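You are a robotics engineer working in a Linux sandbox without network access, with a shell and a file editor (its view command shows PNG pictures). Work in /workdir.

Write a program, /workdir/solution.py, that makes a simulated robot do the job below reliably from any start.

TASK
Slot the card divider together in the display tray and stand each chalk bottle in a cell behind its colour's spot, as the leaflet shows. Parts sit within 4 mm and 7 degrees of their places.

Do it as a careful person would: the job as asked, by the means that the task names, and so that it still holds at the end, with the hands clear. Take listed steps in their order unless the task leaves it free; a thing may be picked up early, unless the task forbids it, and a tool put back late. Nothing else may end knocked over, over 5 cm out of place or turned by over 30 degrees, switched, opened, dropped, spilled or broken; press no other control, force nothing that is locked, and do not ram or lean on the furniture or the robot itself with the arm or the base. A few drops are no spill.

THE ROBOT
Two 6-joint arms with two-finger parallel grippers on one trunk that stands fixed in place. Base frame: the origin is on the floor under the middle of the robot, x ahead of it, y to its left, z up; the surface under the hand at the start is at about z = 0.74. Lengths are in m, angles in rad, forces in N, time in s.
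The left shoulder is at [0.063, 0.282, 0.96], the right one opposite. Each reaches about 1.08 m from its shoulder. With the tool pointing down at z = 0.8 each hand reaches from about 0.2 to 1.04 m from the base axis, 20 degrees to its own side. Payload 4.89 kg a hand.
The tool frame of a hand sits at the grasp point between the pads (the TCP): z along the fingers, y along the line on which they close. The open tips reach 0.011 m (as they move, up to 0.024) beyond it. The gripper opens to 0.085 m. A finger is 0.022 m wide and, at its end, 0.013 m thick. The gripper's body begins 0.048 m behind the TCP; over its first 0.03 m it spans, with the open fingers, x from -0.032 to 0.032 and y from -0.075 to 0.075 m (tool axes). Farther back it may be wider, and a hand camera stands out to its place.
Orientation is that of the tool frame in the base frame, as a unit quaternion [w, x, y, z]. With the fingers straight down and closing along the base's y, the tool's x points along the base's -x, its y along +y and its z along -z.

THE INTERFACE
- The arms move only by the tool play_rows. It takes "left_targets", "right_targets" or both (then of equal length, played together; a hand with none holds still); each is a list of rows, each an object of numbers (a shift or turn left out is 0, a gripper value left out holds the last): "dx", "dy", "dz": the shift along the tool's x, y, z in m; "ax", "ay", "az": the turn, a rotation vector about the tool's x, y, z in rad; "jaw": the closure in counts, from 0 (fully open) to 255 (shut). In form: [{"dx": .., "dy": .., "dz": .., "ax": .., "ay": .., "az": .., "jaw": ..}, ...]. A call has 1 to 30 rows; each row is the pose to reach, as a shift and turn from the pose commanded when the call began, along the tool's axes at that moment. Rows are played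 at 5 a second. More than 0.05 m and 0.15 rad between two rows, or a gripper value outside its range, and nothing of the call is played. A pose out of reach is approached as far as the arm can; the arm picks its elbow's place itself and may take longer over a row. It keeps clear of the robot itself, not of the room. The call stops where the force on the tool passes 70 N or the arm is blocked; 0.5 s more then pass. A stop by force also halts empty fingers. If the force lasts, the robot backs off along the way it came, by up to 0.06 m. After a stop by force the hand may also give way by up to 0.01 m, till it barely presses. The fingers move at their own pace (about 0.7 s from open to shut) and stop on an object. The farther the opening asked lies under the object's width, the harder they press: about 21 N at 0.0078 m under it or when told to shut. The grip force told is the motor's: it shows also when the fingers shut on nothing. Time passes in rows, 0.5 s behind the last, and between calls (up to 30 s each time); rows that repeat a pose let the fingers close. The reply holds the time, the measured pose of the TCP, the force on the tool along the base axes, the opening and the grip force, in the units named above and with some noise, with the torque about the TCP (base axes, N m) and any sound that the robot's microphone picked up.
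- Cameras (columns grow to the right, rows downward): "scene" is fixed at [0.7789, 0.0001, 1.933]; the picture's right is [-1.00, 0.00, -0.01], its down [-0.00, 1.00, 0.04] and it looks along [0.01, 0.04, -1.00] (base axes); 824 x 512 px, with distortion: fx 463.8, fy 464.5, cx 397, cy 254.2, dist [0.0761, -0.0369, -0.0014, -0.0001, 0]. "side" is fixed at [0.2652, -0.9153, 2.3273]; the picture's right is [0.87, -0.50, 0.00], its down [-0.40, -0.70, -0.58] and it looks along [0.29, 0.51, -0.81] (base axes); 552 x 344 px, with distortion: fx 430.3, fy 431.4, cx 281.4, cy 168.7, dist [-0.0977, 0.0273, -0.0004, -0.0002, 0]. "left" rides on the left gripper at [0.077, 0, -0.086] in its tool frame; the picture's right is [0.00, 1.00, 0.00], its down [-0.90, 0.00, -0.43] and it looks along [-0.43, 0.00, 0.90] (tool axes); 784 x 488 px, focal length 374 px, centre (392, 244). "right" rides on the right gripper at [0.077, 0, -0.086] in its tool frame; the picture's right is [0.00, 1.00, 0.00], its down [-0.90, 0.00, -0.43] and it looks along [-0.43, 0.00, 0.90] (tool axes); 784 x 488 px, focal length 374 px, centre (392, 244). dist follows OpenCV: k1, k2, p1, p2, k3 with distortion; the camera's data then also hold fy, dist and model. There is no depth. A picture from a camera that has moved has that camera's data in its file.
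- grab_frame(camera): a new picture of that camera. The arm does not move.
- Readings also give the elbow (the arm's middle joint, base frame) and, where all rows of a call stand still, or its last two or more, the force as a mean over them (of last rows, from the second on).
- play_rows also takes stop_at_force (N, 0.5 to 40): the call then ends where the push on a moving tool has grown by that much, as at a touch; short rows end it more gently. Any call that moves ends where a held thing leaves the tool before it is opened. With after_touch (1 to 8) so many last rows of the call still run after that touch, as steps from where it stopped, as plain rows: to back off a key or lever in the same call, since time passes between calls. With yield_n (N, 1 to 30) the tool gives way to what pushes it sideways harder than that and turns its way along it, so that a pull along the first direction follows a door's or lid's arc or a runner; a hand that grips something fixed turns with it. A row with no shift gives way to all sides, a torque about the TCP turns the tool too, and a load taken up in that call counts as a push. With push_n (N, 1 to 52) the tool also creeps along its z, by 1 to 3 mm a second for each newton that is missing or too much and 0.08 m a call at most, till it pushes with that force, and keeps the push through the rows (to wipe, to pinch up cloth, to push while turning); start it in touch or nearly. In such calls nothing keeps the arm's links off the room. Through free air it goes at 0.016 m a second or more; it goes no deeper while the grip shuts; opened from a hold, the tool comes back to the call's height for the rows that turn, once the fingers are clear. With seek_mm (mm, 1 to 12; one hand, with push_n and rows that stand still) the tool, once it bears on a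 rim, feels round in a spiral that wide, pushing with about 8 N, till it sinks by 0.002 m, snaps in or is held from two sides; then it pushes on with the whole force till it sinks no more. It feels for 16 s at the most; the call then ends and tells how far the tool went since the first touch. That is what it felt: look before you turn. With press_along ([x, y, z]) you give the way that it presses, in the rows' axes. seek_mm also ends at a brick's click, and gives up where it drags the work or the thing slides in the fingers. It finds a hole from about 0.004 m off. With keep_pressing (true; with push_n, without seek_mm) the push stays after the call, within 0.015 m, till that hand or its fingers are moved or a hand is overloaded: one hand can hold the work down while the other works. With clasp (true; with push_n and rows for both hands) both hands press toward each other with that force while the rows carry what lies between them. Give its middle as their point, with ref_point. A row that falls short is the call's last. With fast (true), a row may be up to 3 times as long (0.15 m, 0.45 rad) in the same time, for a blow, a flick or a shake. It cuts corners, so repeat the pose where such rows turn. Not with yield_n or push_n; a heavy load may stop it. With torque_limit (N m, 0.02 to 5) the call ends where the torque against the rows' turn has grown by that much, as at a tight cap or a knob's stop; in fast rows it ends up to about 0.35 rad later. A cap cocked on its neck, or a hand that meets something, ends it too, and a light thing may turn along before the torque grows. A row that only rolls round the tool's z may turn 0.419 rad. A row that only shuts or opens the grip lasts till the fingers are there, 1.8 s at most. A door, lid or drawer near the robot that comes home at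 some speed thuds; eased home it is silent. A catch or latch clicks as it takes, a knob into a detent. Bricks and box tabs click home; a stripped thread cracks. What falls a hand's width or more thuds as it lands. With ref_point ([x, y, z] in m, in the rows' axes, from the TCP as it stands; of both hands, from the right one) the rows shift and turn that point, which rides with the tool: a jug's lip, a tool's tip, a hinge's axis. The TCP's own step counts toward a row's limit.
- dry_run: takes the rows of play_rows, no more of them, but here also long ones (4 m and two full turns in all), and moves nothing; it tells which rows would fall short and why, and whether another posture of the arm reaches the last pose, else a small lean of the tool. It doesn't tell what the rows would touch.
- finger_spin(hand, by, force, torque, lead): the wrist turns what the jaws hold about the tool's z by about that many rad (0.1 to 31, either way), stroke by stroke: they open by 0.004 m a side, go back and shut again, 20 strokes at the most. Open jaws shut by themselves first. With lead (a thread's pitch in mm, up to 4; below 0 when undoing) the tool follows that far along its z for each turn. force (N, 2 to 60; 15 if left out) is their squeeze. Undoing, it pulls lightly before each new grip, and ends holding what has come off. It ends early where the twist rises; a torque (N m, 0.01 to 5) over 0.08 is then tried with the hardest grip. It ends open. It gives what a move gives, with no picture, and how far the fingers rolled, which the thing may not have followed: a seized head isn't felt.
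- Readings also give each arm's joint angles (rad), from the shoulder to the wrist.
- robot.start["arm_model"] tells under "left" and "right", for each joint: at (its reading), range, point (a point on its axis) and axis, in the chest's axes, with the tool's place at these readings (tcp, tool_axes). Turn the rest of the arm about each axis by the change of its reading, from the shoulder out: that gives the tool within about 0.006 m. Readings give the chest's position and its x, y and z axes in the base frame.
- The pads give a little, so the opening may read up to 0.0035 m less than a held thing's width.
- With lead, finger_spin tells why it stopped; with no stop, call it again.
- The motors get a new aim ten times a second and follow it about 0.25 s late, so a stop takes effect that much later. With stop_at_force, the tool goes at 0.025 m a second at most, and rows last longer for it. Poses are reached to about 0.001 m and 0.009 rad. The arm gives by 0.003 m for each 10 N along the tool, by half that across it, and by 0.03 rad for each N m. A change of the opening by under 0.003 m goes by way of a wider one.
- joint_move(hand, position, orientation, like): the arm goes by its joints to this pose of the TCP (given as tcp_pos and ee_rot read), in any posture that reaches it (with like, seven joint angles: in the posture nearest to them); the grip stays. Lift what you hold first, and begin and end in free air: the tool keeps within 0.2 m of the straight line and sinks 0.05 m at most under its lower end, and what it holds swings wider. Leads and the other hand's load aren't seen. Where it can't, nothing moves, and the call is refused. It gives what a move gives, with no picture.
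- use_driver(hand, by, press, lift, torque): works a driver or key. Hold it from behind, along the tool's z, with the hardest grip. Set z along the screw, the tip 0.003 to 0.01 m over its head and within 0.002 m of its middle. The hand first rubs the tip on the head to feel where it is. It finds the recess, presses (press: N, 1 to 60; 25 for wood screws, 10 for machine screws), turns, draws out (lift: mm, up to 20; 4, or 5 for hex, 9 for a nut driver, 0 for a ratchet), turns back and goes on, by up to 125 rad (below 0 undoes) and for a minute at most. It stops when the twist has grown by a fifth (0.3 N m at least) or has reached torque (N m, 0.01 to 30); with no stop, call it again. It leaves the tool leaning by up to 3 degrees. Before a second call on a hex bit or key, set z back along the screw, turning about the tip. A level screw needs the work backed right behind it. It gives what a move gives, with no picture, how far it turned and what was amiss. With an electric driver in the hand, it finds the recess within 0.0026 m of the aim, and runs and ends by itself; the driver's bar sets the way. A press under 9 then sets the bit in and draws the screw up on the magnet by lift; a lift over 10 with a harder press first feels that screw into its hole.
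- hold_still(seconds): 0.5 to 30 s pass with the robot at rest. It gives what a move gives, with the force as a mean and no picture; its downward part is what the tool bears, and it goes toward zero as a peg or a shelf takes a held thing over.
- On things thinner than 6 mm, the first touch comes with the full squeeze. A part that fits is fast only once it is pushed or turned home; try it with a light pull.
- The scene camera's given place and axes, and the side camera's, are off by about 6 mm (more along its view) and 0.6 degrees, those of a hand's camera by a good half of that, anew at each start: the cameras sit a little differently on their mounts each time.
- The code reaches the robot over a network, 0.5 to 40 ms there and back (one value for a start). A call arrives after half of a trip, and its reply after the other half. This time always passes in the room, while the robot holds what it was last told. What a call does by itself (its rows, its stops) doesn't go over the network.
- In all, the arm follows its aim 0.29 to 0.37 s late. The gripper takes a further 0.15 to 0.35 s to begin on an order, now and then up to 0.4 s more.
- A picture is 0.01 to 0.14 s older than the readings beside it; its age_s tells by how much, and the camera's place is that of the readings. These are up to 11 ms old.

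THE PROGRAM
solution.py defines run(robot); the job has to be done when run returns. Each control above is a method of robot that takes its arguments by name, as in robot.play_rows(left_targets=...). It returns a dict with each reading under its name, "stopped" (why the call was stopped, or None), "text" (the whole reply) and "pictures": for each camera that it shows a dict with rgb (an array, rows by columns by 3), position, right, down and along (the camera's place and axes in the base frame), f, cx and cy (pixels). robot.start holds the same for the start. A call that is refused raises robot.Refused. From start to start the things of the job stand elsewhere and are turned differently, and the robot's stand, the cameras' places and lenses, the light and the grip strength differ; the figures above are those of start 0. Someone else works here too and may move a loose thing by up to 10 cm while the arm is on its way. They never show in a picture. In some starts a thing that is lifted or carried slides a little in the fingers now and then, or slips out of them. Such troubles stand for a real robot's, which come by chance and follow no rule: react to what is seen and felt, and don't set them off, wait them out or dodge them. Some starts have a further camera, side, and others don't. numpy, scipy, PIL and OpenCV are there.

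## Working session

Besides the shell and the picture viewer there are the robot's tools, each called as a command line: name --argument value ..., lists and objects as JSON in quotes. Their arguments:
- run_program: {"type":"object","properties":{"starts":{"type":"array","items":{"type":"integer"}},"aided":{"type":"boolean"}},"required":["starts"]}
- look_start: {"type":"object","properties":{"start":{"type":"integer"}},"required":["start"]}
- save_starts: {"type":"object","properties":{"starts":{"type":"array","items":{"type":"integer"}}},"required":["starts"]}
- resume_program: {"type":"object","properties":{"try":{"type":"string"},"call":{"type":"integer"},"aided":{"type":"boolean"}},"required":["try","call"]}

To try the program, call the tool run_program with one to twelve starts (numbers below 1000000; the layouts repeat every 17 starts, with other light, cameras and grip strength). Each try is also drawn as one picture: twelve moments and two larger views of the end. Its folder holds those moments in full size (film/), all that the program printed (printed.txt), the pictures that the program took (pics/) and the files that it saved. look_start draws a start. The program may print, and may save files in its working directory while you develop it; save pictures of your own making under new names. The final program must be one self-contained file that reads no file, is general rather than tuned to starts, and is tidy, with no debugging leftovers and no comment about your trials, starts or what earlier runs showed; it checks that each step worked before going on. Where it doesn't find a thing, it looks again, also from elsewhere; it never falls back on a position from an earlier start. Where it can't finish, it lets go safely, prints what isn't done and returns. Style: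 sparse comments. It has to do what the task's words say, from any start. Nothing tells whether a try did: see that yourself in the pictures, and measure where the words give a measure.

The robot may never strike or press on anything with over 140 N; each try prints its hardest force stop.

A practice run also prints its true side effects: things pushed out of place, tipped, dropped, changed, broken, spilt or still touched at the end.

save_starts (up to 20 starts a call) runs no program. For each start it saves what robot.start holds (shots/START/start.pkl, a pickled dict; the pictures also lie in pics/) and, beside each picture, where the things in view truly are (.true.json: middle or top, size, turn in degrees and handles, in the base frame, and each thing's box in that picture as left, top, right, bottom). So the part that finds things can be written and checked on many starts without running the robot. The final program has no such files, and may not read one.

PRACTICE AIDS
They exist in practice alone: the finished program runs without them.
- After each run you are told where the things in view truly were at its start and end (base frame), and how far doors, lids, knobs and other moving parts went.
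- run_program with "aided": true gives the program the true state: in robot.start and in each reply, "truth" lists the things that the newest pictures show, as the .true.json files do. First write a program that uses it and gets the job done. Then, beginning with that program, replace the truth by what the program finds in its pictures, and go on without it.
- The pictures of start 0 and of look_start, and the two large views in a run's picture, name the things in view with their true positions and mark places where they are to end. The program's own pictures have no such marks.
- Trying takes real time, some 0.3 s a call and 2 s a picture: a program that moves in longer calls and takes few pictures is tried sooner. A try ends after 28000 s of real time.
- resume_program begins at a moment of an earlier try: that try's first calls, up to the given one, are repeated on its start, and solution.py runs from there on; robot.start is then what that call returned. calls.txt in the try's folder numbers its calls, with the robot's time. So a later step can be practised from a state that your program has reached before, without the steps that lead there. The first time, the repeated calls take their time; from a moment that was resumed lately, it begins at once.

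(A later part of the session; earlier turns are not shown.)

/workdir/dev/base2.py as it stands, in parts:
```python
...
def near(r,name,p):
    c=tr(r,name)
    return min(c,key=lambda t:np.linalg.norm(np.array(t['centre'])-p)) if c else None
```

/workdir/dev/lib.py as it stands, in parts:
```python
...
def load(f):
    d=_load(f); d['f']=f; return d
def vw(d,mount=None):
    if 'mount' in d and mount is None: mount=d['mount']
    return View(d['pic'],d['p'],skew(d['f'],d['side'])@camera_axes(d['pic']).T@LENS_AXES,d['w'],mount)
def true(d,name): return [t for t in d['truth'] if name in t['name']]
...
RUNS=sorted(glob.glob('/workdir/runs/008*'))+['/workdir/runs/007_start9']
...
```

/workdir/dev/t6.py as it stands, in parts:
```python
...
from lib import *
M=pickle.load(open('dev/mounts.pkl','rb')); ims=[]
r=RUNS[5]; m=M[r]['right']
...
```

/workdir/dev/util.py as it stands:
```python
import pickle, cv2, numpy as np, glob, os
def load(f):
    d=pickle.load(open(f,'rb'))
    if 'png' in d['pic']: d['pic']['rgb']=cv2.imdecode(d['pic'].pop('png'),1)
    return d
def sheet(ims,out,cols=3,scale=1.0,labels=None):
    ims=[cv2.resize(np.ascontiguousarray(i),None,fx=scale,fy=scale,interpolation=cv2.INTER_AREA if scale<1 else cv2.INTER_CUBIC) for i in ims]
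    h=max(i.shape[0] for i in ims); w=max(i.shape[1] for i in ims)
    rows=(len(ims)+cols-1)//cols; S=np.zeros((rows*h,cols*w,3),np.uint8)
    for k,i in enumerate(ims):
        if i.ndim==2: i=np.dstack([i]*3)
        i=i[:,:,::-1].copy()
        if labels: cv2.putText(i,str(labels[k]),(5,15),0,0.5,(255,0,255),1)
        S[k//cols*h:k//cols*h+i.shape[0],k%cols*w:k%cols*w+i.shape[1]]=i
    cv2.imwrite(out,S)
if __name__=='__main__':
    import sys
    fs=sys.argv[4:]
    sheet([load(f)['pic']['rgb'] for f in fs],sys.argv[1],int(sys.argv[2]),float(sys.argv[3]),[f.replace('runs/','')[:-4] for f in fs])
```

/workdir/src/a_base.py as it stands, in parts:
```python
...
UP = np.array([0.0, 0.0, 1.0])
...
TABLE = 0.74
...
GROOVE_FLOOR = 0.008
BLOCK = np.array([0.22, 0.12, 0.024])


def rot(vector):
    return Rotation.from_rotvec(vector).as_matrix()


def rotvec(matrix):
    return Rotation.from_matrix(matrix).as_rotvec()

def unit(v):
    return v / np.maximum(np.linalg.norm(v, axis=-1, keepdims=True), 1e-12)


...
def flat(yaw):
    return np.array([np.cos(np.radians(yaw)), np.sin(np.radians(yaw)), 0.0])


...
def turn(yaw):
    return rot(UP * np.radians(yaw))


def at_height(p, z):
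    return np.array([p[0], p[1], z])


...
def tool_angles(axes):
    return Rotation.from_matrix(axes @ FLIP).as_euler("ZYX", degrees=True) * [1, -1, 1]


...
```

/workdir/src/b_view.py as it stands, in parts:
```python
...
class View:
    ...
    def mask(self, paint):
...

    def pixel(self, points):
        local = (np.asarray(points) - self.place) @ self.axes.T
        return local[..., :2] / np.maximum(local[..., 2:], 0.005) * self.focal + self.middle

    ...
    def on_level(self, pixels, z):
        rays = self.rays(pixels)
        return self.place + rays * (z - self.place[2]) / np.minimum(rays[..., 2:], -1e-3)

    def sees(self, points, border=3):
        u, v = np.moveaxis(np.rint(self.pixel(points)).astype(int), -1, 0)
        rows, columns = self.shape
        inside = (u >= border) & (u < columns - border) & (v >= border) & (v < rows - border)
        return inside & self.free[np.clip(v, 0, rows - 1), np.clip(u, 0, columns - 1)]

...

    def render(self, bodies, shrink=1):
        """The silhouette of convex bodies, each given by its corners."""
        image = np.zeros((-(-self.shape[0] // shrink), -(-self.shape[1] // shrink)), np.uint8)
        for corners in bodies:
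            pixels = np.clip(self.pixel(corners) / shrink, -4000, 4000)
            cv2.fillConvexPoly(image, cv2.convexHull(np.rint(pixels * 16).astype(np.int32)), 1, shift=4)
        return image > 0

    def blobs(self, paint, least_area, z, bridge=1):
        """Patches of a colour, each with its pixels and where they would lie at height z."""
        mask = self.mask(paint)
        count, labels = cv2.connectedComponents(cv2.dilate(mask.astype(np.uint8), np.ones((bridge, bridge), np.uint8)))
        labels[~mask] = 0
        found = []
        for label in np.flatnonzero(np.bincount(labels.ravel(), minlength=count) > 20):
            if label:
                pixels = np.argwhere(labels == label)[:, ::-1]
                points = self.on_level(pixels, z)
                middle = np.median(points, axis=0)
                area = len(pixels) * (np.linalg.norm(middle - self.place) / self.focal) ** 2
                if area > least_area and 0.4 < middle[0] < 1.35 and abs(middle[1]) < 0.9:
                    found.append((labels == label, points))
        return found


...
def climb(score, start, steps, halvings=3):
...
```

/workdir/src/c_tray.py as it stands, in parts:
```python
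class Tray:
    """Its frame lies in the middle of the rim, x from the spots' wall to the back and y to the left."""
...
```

View /workdir/v/a.png

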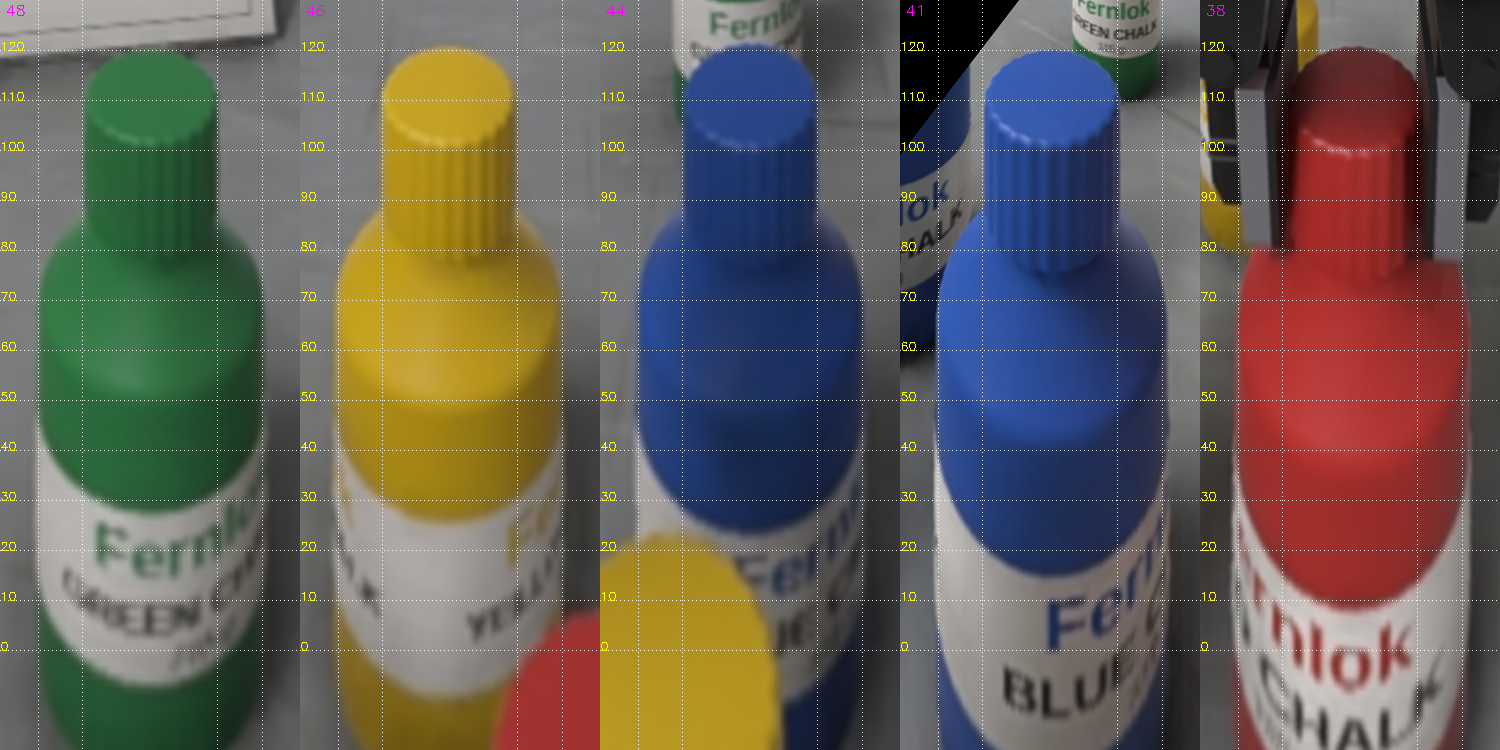

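View /workdir/v/b.png

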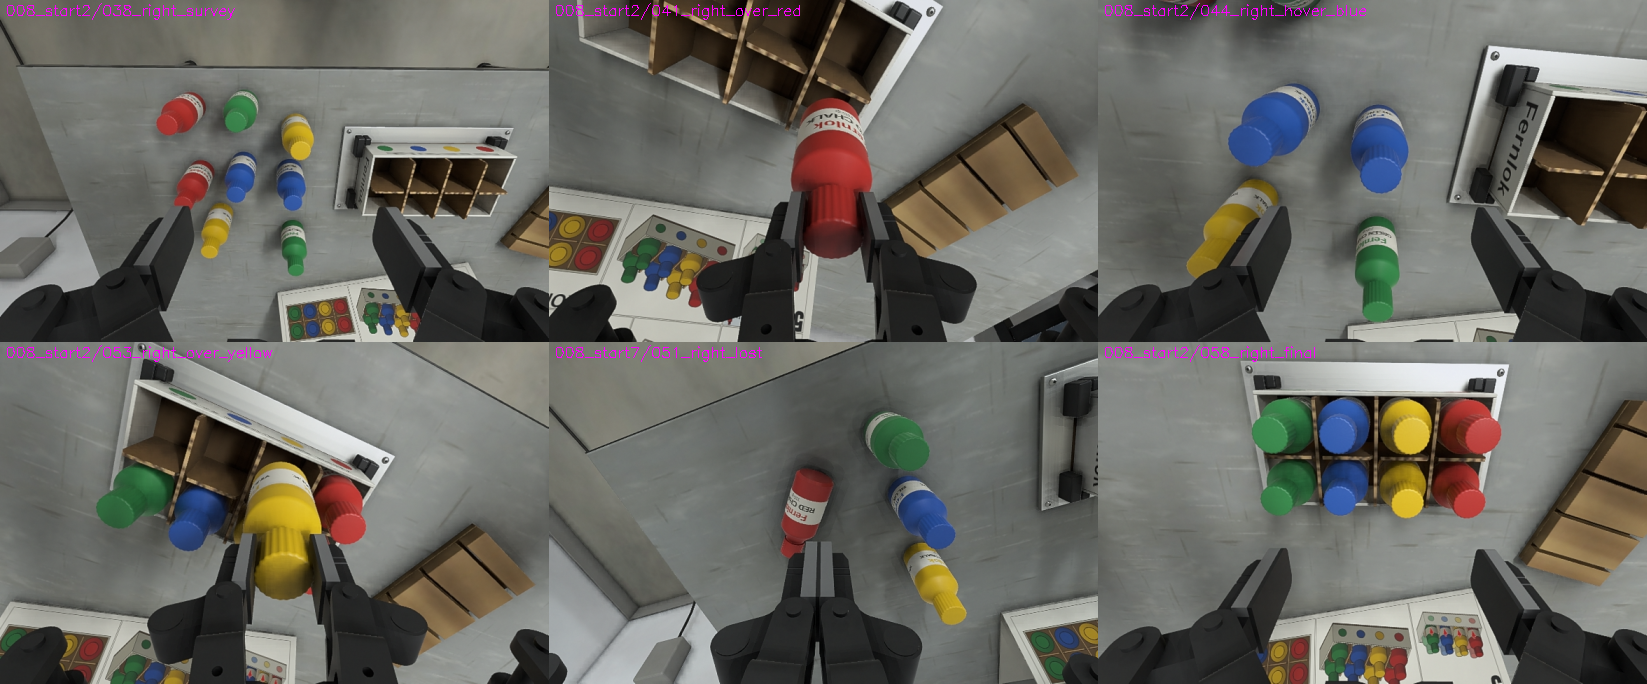

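```bash
cd /workdir; cat > src/e_bottles.py <<'EOF'


class Bottle:
    """Known by the middle of its foot and the direction of its axis."""

    def __init__(self, paint, foot, axis=UP):
        self.paint, self.foot, self.axis = paint, np.array(foot, float), unit(np.array(axis, float))
        self.standing = self.axis[2] > 0.9

    def point(self, height):
        return self.foot + height * self.axis

    def rings(self, profile, grow=0.0):
        first = unit(np.cross(self.axis, [1.0, 0, 0] if self.standing else UP))
        circle = CIRCLE @ [first, np.cross(self.axis, first)]
        return np.vstack([self.point(height) + (radius + grow) * circle for height, radius in profile])

    def painted(self, grow=0.0):
        return [self.rings(profile, grow) for profile in (CAP, SHOULDER) + (() if self.standing else (HEEL,))]

    def evidence(self, view):
        """The area that speaks for the bottle less the area against it, and the area that shows."""
        bodies = self.painted()
        pixels = view.pixel(np.vstack(bodies))
        left, top = np.clip(pixels.min(axis=0), 0, 2000).astype(int)
        right, bottom = np.clip(pixels.max(axis=0) + 2, 0, 2000).astype(int)
        shape = view.render(bodies)[top:bottom, left:right]
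        votes = view.votes(self.paint)[top:bottom, left:right][shape]
        metres = np.linalg.norm(self.point(0.08) - view.place) / view.focal
        depth = max((self.point(0.08) - view.place) @ view.axes[2], 0.01) / view.focal
        return np.array([votes.sum(), np.abs(votes).sum()]) * depth ** 3 / metres


def fit_bottle(make, start, steps, views, halvings=3):
    """Climbs to the best of the bottles make(parameters); gives it with the share of the evidence that is for it."""
    _, x = climb(lambda at: sum(make(at).evidence(view)[0] for view in views), start, steps, halvings)
    bottle = make(x)
    bottle.shares = [net / shown for net, shown in (bottle.evidence(view) for view in views) if shown > 8e-4]
    return bottle


def refit_bottle(bottle, views, step=0.004, halvings=4):
    """The bottle near where it was, standing or lying as before."""
    def make(x):
        spin = turn(x[2] if len(x) > 2 else 0)
        return Bottle(bottle.paint, bottle.point(0.06) + [x[0], x[1], 0] - 0.06 * spin @ bottle.axis, spin @ bottle.axis)

    steps = [step, step] if bottle.standing else [step, step, 2000 * step]
    return fit_bottle(make, np.zeros(len(steps)), steps, views, halvings)


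def find_bottles(views, paint, tray):
    """The bottles of a colour on the table on which two or more views agree."""
    found, tried = [], []
    for view in views:
        room = cv2.distanceTransform(view.mask(paint).astype(np.uint8), cv2.DIST_L2, 3)
        peaks = np.argwhere((room > 6) & (room == cv2.dilate(room, np.ones((21, 21), np.uint8))))[:, ::-1]
        for peak in peaks:
            high, low = view.on_level(peak, TABLE + 0.07), view.on_level(peak, TABLE + BODY)
            if tray.covers(high, 0.02) or not 0.4 < high[0] < 1.25 or abs(high[1]) > 0.9:
                continue
            if any(np.linalg.norm(high - p) < 0.005 for p in tried) or any(covers(b, view, peak) for b in found):
                continue
            tried.append(high)
            lying = [Bottle(paint, low - 0.065 * flat(yaw), flat(yaw)) for yaw in range(0, 360, 20)]
            guesses = Bottle(paint, at_height(high, TABLE)), max(lying, key=lambda b: b.evidence(view)[0])
            for guess in guesses:
                bottle = refit_bottle(refit_bottle(guess, [view], 0.008, 1), views, 0.004, 2)
                if len(bottle.shares) > 1 and min(bottle.shares) > 0.75 and not any(
                        np.linalg.norm(bottle.point(0.06) - b.point(0.06)) < 0.03 for b in found):
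                    found.append(bottle)
                    break
    return found


def covers(bottle, view, pixel):
    return view.render([bottle.rings(HEEL + SHOULDER), bottle.rings(CAP)])[pixel[1], pixel[0]]
EOF
python3 - <<'EOF'
s=open('/workdir/src/a_base.py').read()
s=s.replace('BLOCK = np.array([0.22, 0.12, 0.024])\n','''BLOCK = np.array([0.22, 0.12, 0.024])
BODY = 0.0225
# A bottle's coloured parts, as (height, radius).
HEEL = ((0.0, 0.0215), (0.022, BODY))
SHOULDER = ((0.052, BODY), (0.0705, BODY), (0.085, 0.012))
CAP = ((0.088, 0.0132), (0.1105, 0.0132))
CIRCLE = np.array([(np.cos(a), np.sin(a)) for a in np.linspace(0, 2 * np.pi, 24, endpoint=False)])
COLOURS = ("red", "yellow", "blue", "green")
''')
open('/workdir/src/a_base.py','w').write(s)
s=open('/workdir/src/b_view.py').read()
s=s.replace('''    def pixel(self, points):''','''    def votes(self, paint):
        """1 where the colour shows, -1 where it doesn't, 0 where another bottle or a finger may hide it."""
        if ("votes", paint) not in self.cache:
            others = np.any([self.mask(other) for other in COLOURS if other != paint], axis=0)
            votes = np.where(self.mask(paint), 1.0, np.where(others | ~self.free, 0.0, -1.0))
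            self.cache["votes", paint] = cv2.GaussianBlur(votes.astype(np.float32), (0, 0), 1.5)
        return self.cache["votes", paint]

    def pixel(self, points):''')
open('/workdir/src/b_view.py','w').write(s)
EOF
cat > dev/t7.py <<'EOF'
import sys,time; sys.path.insert(0,'dev')
from lib import *
M=pickle.load(open('dev/mounts.pkl','rb')); ims=[]; E=[]; H=[]
for r in RUNS:
    tray=Tray(*M[r]['tray']); m=M[r]['right']
    fs=sorted(glob.glob(f'{r}/*right_survey*'))
    if len(fs)<2: continue
    ds=[load(fs[0]),load(fs[1]),load(glob.glob(f'{r}/*hover_red*')[0]) if 0 else load(f'{r}/005_right_cal.pkl')]; V=[vw(d,m) for d in ds]
    t0=time.time(); out=[]
    for paint in COLOURS:
        B=find_bottles(V,paint,tray); T=[np.array(t['centre']) for t in true(ds[1],paint)]
        out.append([(round(min([np.linalg.norm(b.foot[:2]-c[:2]) for c in T]+[9])*1000,1),round(float(min(b.shares)),2))+(() if b.standing else ('L',)) for b in B])
    print(r[18:],str(out).replace('np.float64',''),'%.1f'%(time.time()-t0))
    for f in sorted(glob.glob(f'{r}/*right_hover_*')):
        paint=f.split('_')[-1][:-4]; d=load(f); v=vw(d,m)
        t=min(true(d,paint),key=lambda t:np.linalg.norm(t['centre']-d['p'])); c=at_height(t['centre'],TABLE)
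        b=refit_bottle(Bottle(paint,c+[0.003,-0.002,0]),[v]); e=(b.foot-c)@turn(tool_angles(d['R'])[0])*1000
        E.append(np.r_[e[:2],b.shares[0]])
        if np.abs(e).max()>1.3: print('  hover',f[18:],e,b.shares)
    for f in sorted(glob.glob(f'{r}/*right_over_*')):
        paint=f.split('_')[-1][:-4]; d=load(f); v=vw(d,m)
        t=min(true(d,paint),key=lambda t:np.linalg.norm(t['centre']-d['p'])); c=np.array(t['centre'])-UP*0.0553
        if d['w']<0.02: continue
        g=d['p']+0.012*d['R'][:,2]; fw=flat(tool_angles(d['R'])[0])
        def make(x):
            ax=rot(d['R'][:,1]*np.radians(x[2]))@UP
            return Bottle(paint,g+x[0]*fw-(0.101+x[1])*ax,ax)
        b=fit_bottle(make,[0,0,0],[0.002,0.004,2],[v],3); e=np.r_[(b.foot-c)@turn(tool_angles(d['R'])[0])*1000,np.degrees(np.arccos(b.axis[2])),b.shares[0]]
        H.append(e)
        if np.abs(e[:3]).max()>2.5: print('  held',f[18:],e,t['tilt'])
print(np.mean(E,0),np.std(E,0),np.min(E,0)); print(np.mean(H,0),np.std(H,0),np.min(H,0))
EOF
python3 dev/t7.py
```

```text
start10 [[((1.7), 0.95)], [((0.8), 0.9), ((1.9), 0.88)], [((1.6), 0.93), ((1.4), 0.91)], [((1.6), 0.96), ((1.5), 0.92)]] 13.9
  held start10/041_right_over_red.pkl [ 18.57   0.64 -17.24   3.5    1.  ] 1
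  held start10/043_right_over_yellow.pkl [ 10.27  -0.07 -20.88   2.75   1.  ] 0
  held start10/045_right_over_blue.pkl [  0.66  -0.23 -21.97  12.25   1.  ] 0
  held start10/047_right_over_green.pkl [ -2.36   0.53 -17.81  13.     1.  ] 1
  held start10/051_right_over_red.pkl [  0.44   0.36 -15.29   8.     1.  ] 0
  held start10/053_right_over_yellow.pkl [ 12.18   0.56 -26.3    4.     1.  ] 0
  held start10/055_right_over_blue.pkl [ 10.72  -0.27 -36.91   5.75   1.  ] 1
  held start10/057_right_over_green.pkl [  1.87   0.45 -28.69  10.75   1.  ] 1
start11 [[((1.3), 0.93)], [((1.2), 0.92)], [((1.6), 0.92), ((1.4), 0.9)], [((1.0), 0.96), ((2.8), 0.93)]] 12.4
  held start11/045_right_over_red.pkl [  9.72   0.5  -31.45   3.5    1.  ] 0
  held start11/047_right_over_yellow.pkl [ -1.07  -0.14 -21.02  11.25   1.  ] 1
  held start11/049_right_over_blue.pkl [  1.97   0.21 -32.03  11.     1.  ] 1
  held start11/051_right_over_green.pkl [  2.86   0.52 -17.29   7.5    1.  ] 0
  held start11/055_right_over_red.pkl [  7.24  -0.28 -31.39   5.5    1.  ] 0
  held start11/057_right_over_yellow.pkl [ -0.01  -0.16 -21.11  10.25   1.  ] 1
  held start11/059_right_over_blue.pkl [ -6.26   0.22 -24.9   17.     1.  ] 0
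  held start11/061_right_over_green.pkl [  3.05  -0.39 -25.62   8.25   1.  ] 0
start12 [[((1.8), 0.93)], [((0.5), 0.89), ((3.0), 0.84)], [((1.2), 0.91)], [((1.3), 0.95), ((1.7), 0.92)]] 8.6
  held start12/045_right_over_red.pkl [ -4.29  -1.06 -18.63  15.     1.  ] 1
  held start12/047_right_over_yellow.pkl [  9.62  -0.55 -36.77   4.5    1.  ] 1
  held start12/049_right_over_blue.pkl [ 11.09  -0.14 -37.97   4.5    1.  ] 0
  held start12/051_right_over_green.pkl [  1.94  -0.05 -19.96   9.5    1.  ] 1
  held start12/055_right_over_red.pkl [  6.17  -0.79 -32.99   6.25   1.  ] 1
  held start12/057_right_over_yellow.pkl [  4.32  -0.43 -23.03   5.     1.  ] 0
  held start12/059_right_over_blue.pkl [  0.15  -0.3  -30.44  11.     1.  ] 0
  held start12/061_right_over_green.pkl [  3.26   0.96 -39.96  12.5    1.  ] 2
start15 [[((2.4), 0.93), ((2.4), 0.91)], [((1.2), 0.91)], [((2.2), 0.89), ((0.9), 0.92)], [((2.2), 0.94)]] 9.5
  held start15/041_right_over_red.pkl [ -2.98   0.48 -25.79  14.     1.  ] 0
  held start15/043_right_over_yellow.pkl [ -9.39   0.18 -23.18  19.25   1.  ] 1
  held start15/045_right_over_blue.pkl [ -7.49   0.06 -25.64  18.     1.  ] 0
  held start15/047_right_over_green.pkl [  8.05  -0.61 -23.32   2.     1.  ] 0
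  held start15/051_right_over_red.pkl [  8.44   0.23 -29.59   3.25   1.  ] 0
  held start15/053_right_over_yellow.pkl [  7.41   0.22 -26.69   4.     1.  ] 0
  held start15/055_right_over_blue.pkl [  6.49  -0.8  -40.94  10.     1.  ] 1
  held start15/060_right_over_green.pkl [  4.59   0.49 -31.52   8.     1.  ] 0
start2 [[((0.5), 0.96), ((0.6), 0.95)], [((0.6), 0.91)], [((1.2), 0.92), ((2.2), 0.91)], [((0.7), 0.97), ((1.1), 0.94)]] 8.6
  held start2/041_right_over_red.pkl [  1.3   -0.55 -22.94  10.5    1.  ] 0
  held start2/043_right_over_yellow.pkl [  4.82  -0.19 -21.74   7.25   1.  ] 0
  held start2/045_right_over_blue.pkl [  4.75  -0.06 -30.19   6.75   1.  ] 1
  held start2/047_right_over_green.pkl [  1.22   0.45 -22.53  10.5    1.  ] 1
  held start2/051_right_over_red.pkl [  3.61  -0.15 -31.8    8.     1.  ] 0
  held start2/053_right_over_yellow.pkl [ -1.27  -0.14 -24.36  11.     1.  ] 0
  held start2/055_right_over_blue.pkl [  0.78   0.28 -32.9   11.25   1.  ] 1
  held start2/057_right_over_green.pkl [  8.92  -0.42 -35.48   5.     1.  ] 1
start3 [[((0.5), 0.94), ((1.9), 0.93)], [((1.3), 0.92)], [((3.1), 0.92), ((2.0), 0.9)], [((1.2), 0.96), ((2.2), 0.94)]] 11.8
  held start3/041_right_over_red.pkl [  2.41  -0.25 -22.38   7.     1.  ] 0
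  held start3/043_right_over_yellow.pkl [  1.56  -1.24 -34.23  11.5    1.  ] 1
  held start3/045_right_over_blue.pkl [ -2.53  -1.35 -20.99  15.     1.  ] 1
  held start3/047_right_over_green.pkl [ -0.48   0.03 -27.79  11.     1.  ] 1
  held start3/051_right_over_red.pkl [  4.04  -0.56 -28.56   7.5    1.  ] 0
  held start3/053_right_over_yellow.pkl [ -3.49  -0.2  -19.09  14.     1.  ] 1
  held start3/055_right_over_blue.pkl [ -1.44   0.43 -23.07  10.5    1.  ] 0
  held start3/057_right_over_green.pkl [ -1.68   0.78 -27.04  12.5    1.  ] 1
start4 [[((1.6), 0.97), ((0.7), 0.96)], [((0.2), 0.94)], [((1.0), 0.94), ((0.4), 0.93)], [((0.7), 0.97), ((1.3), 0.95)]] 8.9
  held start4/041_right_over_red.pkl [ -6.71   0.53 -23.96  16.     1.  ] 1
  held start4/043_right_over_yellow.pkl [  5.95   0.14 -26.11   5.5    1.  ] 0
  held start4/045_right_over_blue.pkl [ -5.26   0.2  -25.83  16.     1.  ] 0
  held start4/047_right_over_green.pkl [  1.94   0.88 -21.64  10.5    1.  ] 0
  held start4/051_right_over_red.pkl [ -0.92  -0.05 -28.67  12.5    1.  ] 0
  held start4/053_right_over_yellow.pkl [  4.99   0.54 -27.97   6.5    1.  ] 0
  held start4/055_right_over_blue.pkl [  1.64  -0.12 -29.2   10.5    1.  ] 0
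  held start4/057_right_over_green.pkl [  2.18  -0.1  -27.61   9.     1.  ] 0
start5 [[((1.2), 0.96), ((1.8), 0.93)], [((1.2), 0.94), ((1.1), 0.88)], [((0.8), 0.95), ((1.6), 0.93)], [((0.9), 0.96), ((1.6), 0.95)]] 5.9
  held start5/041_right_over_red.pkl [ -9.57   0.09 -22.14  18.25   1.  ] 1
  held start5/043_right_over_yellow.pkl [ -5.81   0.01 -21.65  14.5    1.  ] 1
  held start5/045_right_over_blue.pkl [  3.58   0.53 -34.41   9.     1.  ] 0
  held start5/047_right_over_green.pkl [  4.3    0.12 -29.42   7.     1.  ] 0
  held start5/051_right_over_red.pkl [  0.19   0.51 -31.62  11.     1.  ] 0
  held start5/053_right_over_yellow.pkl [-12.28   0.02 -20.13  20.5    1.  ] 0
  held start5/055_right_over_blue.pkl [  6.66  -0.62 -29.89   4.5    1.  ] 1
  held start5/057_right_over_green.pkl [ -7.32  -0.37 -21.46  15.25   1.  ] 0
start7 [[((1.5), 0.93), ((1.7), 0.92)], [((1.2), 0.94)], [((0.1), 0.95), ((1.0), 0.94)], [((1.2), 0.95), ((1.4), 0.94)]] 7.6
  held start7/041_right_over_red.pkl [ -7.18   0.51 -21.57  16.5    1.  ] 1
  held start7/043_right_over_yellow.pkl [ -9.31   0.02 -25.04  19.5    1.  ] 0
  held start7/045_right_over_blue.pkl [ -5.98   0.71 -26.57  17.5    1.  ] 1
  held start7/047_right_over_green.pkl [ -3.85   0.33 -24.16  13.5    1.  ] 1
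  held start7/054_right_over_yellow.pkl [  5.2    0.2  -36.89   9.     1.  ] 1
  held start7/056_right_over_blue.pkl [  2.95   0.26 -32.55  10.     1.  ] 0
  held start7/058_right_over_green.pkl [  3.24   0.19 -35.8   10.5    1.  ] 0
start9 [[((0.2), 0.95)], [((1.1), 0.89), ((1.6), 0.89)], [((1.4), 0.92), ((1.6), 0.91)], [((0.9), 0.96), ((1.9), 0.94)]] 11.8
  held start9/041_right_over_red.pkl [ 16.48   0.67 -15.76   1.     1.  ] 1
  held start9/043_right_over_yellow.pkl [ 19.04   0.2  -21.95   0.75   1.  ] 0
  held start9/045_right_over_blue.pkl [ 22.53   0.24 -17.52   7.75   1.  ] 0
  held start9/047_right_over_green.pkl [ 18.9   -0.2  -13.73   4.5    1.  ] 1
  held start9/051_right_over_red.pkl [  8.22   0.42 -20.39   6.5    1.  ] 0
  held start9/053_right_over_yellow.pkl [ 22.38   0.38 -18.3    6.     1.  ] 0
  held start9/055_right_over_blue.pkl [  7.53  -0.04 -11.08   1.5    1.  ] 1
  held start9/057_right_over_green.pkl [ -8.69   0.07 -21.88  18.     1.  ] 0
[ 0.39 -0.02  0.98] [0.38 0.41 0.01] [-0.49 -1.    0.95]
[  2.72   0.04 -25.9    9.74   1.  ] [7.32 0.46 6.34 4.77 0.  ] [-12.28  -1.35 -40.94   0.75   1.  ]
```

```bash
cd /workdir; python3 - <<'EOF'
s=open('/workdir/src/e_bottles.py').read()
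old=s[s.index('    def rings('):s.index('def refit_bottle')]
new='''    def rings(self, profile):
        first = unit(np.cross(self.axis, [1.0, 0, 0] if self.standing else UP))
        circle = CIRCLE @ [first, np.cross(self.axis, first)]
        return np.vstack([self.point(height) + radius * circle for height, radius in profile])

    def painted(self):
        return [self.rings(profile) for profile in (CAP, SHOULDER) + (() if self.standing else (HEEL,))]

    def votes(self, view):
        """The picture's votes within the outline of the coloured parts."""
        bodies = self.painted()
        pixels = np.clip(view.pixel(np.vstack(bodies)), 0, np.array(view.shape[::-1]) - 1).astype(int)
        (left, top), (right, bottom) = pixels.min(axis=0), pixels.max(axis=0) + 1
        return view.votes(self.paint)[top:bottom, left:right][view.render(bodies, window=(left, top, right, bottom))]

    def shares(self, views):
        """For each view that shows most of the bottle, how well it agrees: 1 at best."""
        found = [self.votes(view) for view in views if view.sees(np.vstack(self.painted())).mean() > 0.6]
        return [votes.sum() / np.abs(votes).sum() for votes in found if np.abs(votes).sum() > 0.4 * len(votes) > 0]


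def fit_bottle(make, steps, views, halvings=3):
    """The best of the bottles make(parameters), starting from zero."""
    return make(climb(lambda x: sum(make(x).votes(view).sum() for view in views), np.zeros(len(steps)), steps, halvings)[1])


'''
s=s.replace(old,new).replace('fit_bottle(make, np.zeros(len(steps)), steps, views, halvings)','fit_bottle(make, steps, views, halvings)')
s=s.replace('key=lambda b: b.evidence(view)[0])','key=lambda b: b.votes(view).sum())')
old=s[s.index('                bottle = refit_bottle(refit'):s.index('                    found.append(bottle)')]
new='''                bottle = refit_bottle(guess, [view], 0.008, 1)
                if min(bottle.shares([view]), default=0) < 0.6:
                    continue
                bottle = refit_bottle(bottle, views, 0.004, 2)
                shares = bottle.shares(views)
                if len(shares) > 1 and min(shares) > 0.75 and not any(bottle.near(other) for other in found):
'''
s=s.replace(old,new)
s=s.replace('''    def rings(self''','''    def near(self, other):
        return np.linalg.norm(self.point(0.06) - other.point(0.06)) < 0.03

    def rings(self''')
open('/workdir/src/e_bottles.py','w').write(s)
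s=open('/workdir/src/b_view.py').read()
old=s[s.index('    def render('):s.index('    def blobs(')]
new='''    def render(self, bodies, shrink=1, window=None):
        """The silhouette of convex bodies, each given by its corners."""
        left, top, right, bottom = window or (0, 0, -(-self.shape[1] // shrink), -(-self.shape[0] // shrink))
        image = np.zeros((bottom - top, right - left), np.uint8)
        for corners in bodies:
            pixels = np.clip(self.pixel(corners) / shrink - (left, top), -4000, 4000)
            cv2.fillConvexPoly(image, cv2.convexHull(np.rint(pixels * 16).astype(np.int32)), 1, shift=4)
        return image > 0

'''
s=s.replace(old,new)
open('/workdir/src/b_view.py','w').write(s)
s=open('/workdir/dev/t7.py').read()
s=s.replace('min(b.shares)','min(b.shares(V))').replace('b.shares[0]','b.shares([v])[0]').replace('make,[0,0,0],','make,').replace(',e,b.shares)',',e)').replace(">2.5: print",">4: print")
open('/workdir/dev/t7.py','w').write(s)
EOF
python3 dev/t7.py | tail -32
```

```text
start10 [[((1.7), 0.96)], [((0.8), 0.9), ((1.9), 0.88)], [((1.6), 0.93), ((0.5), 0.91)], [((1.6), 0.96), ((1.5), 0.92)]] 2.8
start11 [[((0.7), 0.93)], [((1.2), 0.93)], [((1.6), 0.93), ((1.4), 0.9)], [((1.0), 0.96), ((2.8), 0.93)]] 2.9
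start12 [[((1.8), 0.93)], [((0.5), 0.9), ((3.8), 0.84)], [((1.2), 0.91)], [((1.3), 0.95), ((1.7), 0.92)]] 2.2
start15 [[((2.4), 0.93), ((2.4), 0.92)], [((1.2), 0.92)], [((2.2), 0.9), ((0.9), 0.93)], [((2.2), 0.94)]] 2.2
start2 [[((0.5), 0.96), ((0.6), 0.95)], [((0.6), 0.91)], [((0.7), 0.92), ((1.2), 0.93)], [((0.7), 0.97), ((1.1), 0.94)]] 2.1
start3 [[((0.5), 0.94), ((2.5), 0.92)], [((0.4), 0.93)], [((1.2), 0.85)], [((1.2), 0.96), ((2.2), 0.94)]] 3.6
start4 [[((0.7), 0.96)], [((0.2), 0.94)], [((1.0), 0.95), ((0.4), 0.93)], [((0.7), 0.97), ((1.3), 0.95)]] 2.5
start5 [[((1.2), 0.96), ((1.8), 0.93)], [((1.2), 0.94), ((1.1), 0.89)], [((0.8), 0.95)], [((0.9), 0.96), ((1.6), 0.95)]] 1.9
start7 [[((1.5), 0.93), ((1.6), 0.93)], [((1.2), 0.94)], [((0.1), 0.95), ((1.0), 0.94)], [((1.2), 0.95), ((1.9), 0.92)]] 1.8
start9 [[((0.2), 0.96)], [((1.1), 0.89), ((1.6), 0.9)], [((1.4), 0.93), ((1.6), 0.91)], [((0.9), 0.96), ((1.7), 0.89)]] 3.2
  held start9/043_right_over_yellow.pkl [14.84  0.21 -9.68  6.75  0.95] 0
  held start9/051_right_over_red.pkl [ 9.89  0.41 -7.83  4.5   0.93] 0
  held start9/053_right_over_yellow.pkl [14.71  0.38 -9.68  6.75  0.95] 0
  held start9/055_right_over_blue.pkl [ 5.23 -0.04 -6.02  2.5   0.99] 1
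[ 0.19 -0.01  0.98] [0.41 0.4  0.01] [-0.85 -1.    0.95]
[ 1.91  0.04 -1.49  1.12  0.98] [2.53 0.46 1.81 1.21 0.03] [-1.18 -1.31 -9.68  0.    0.83]
```

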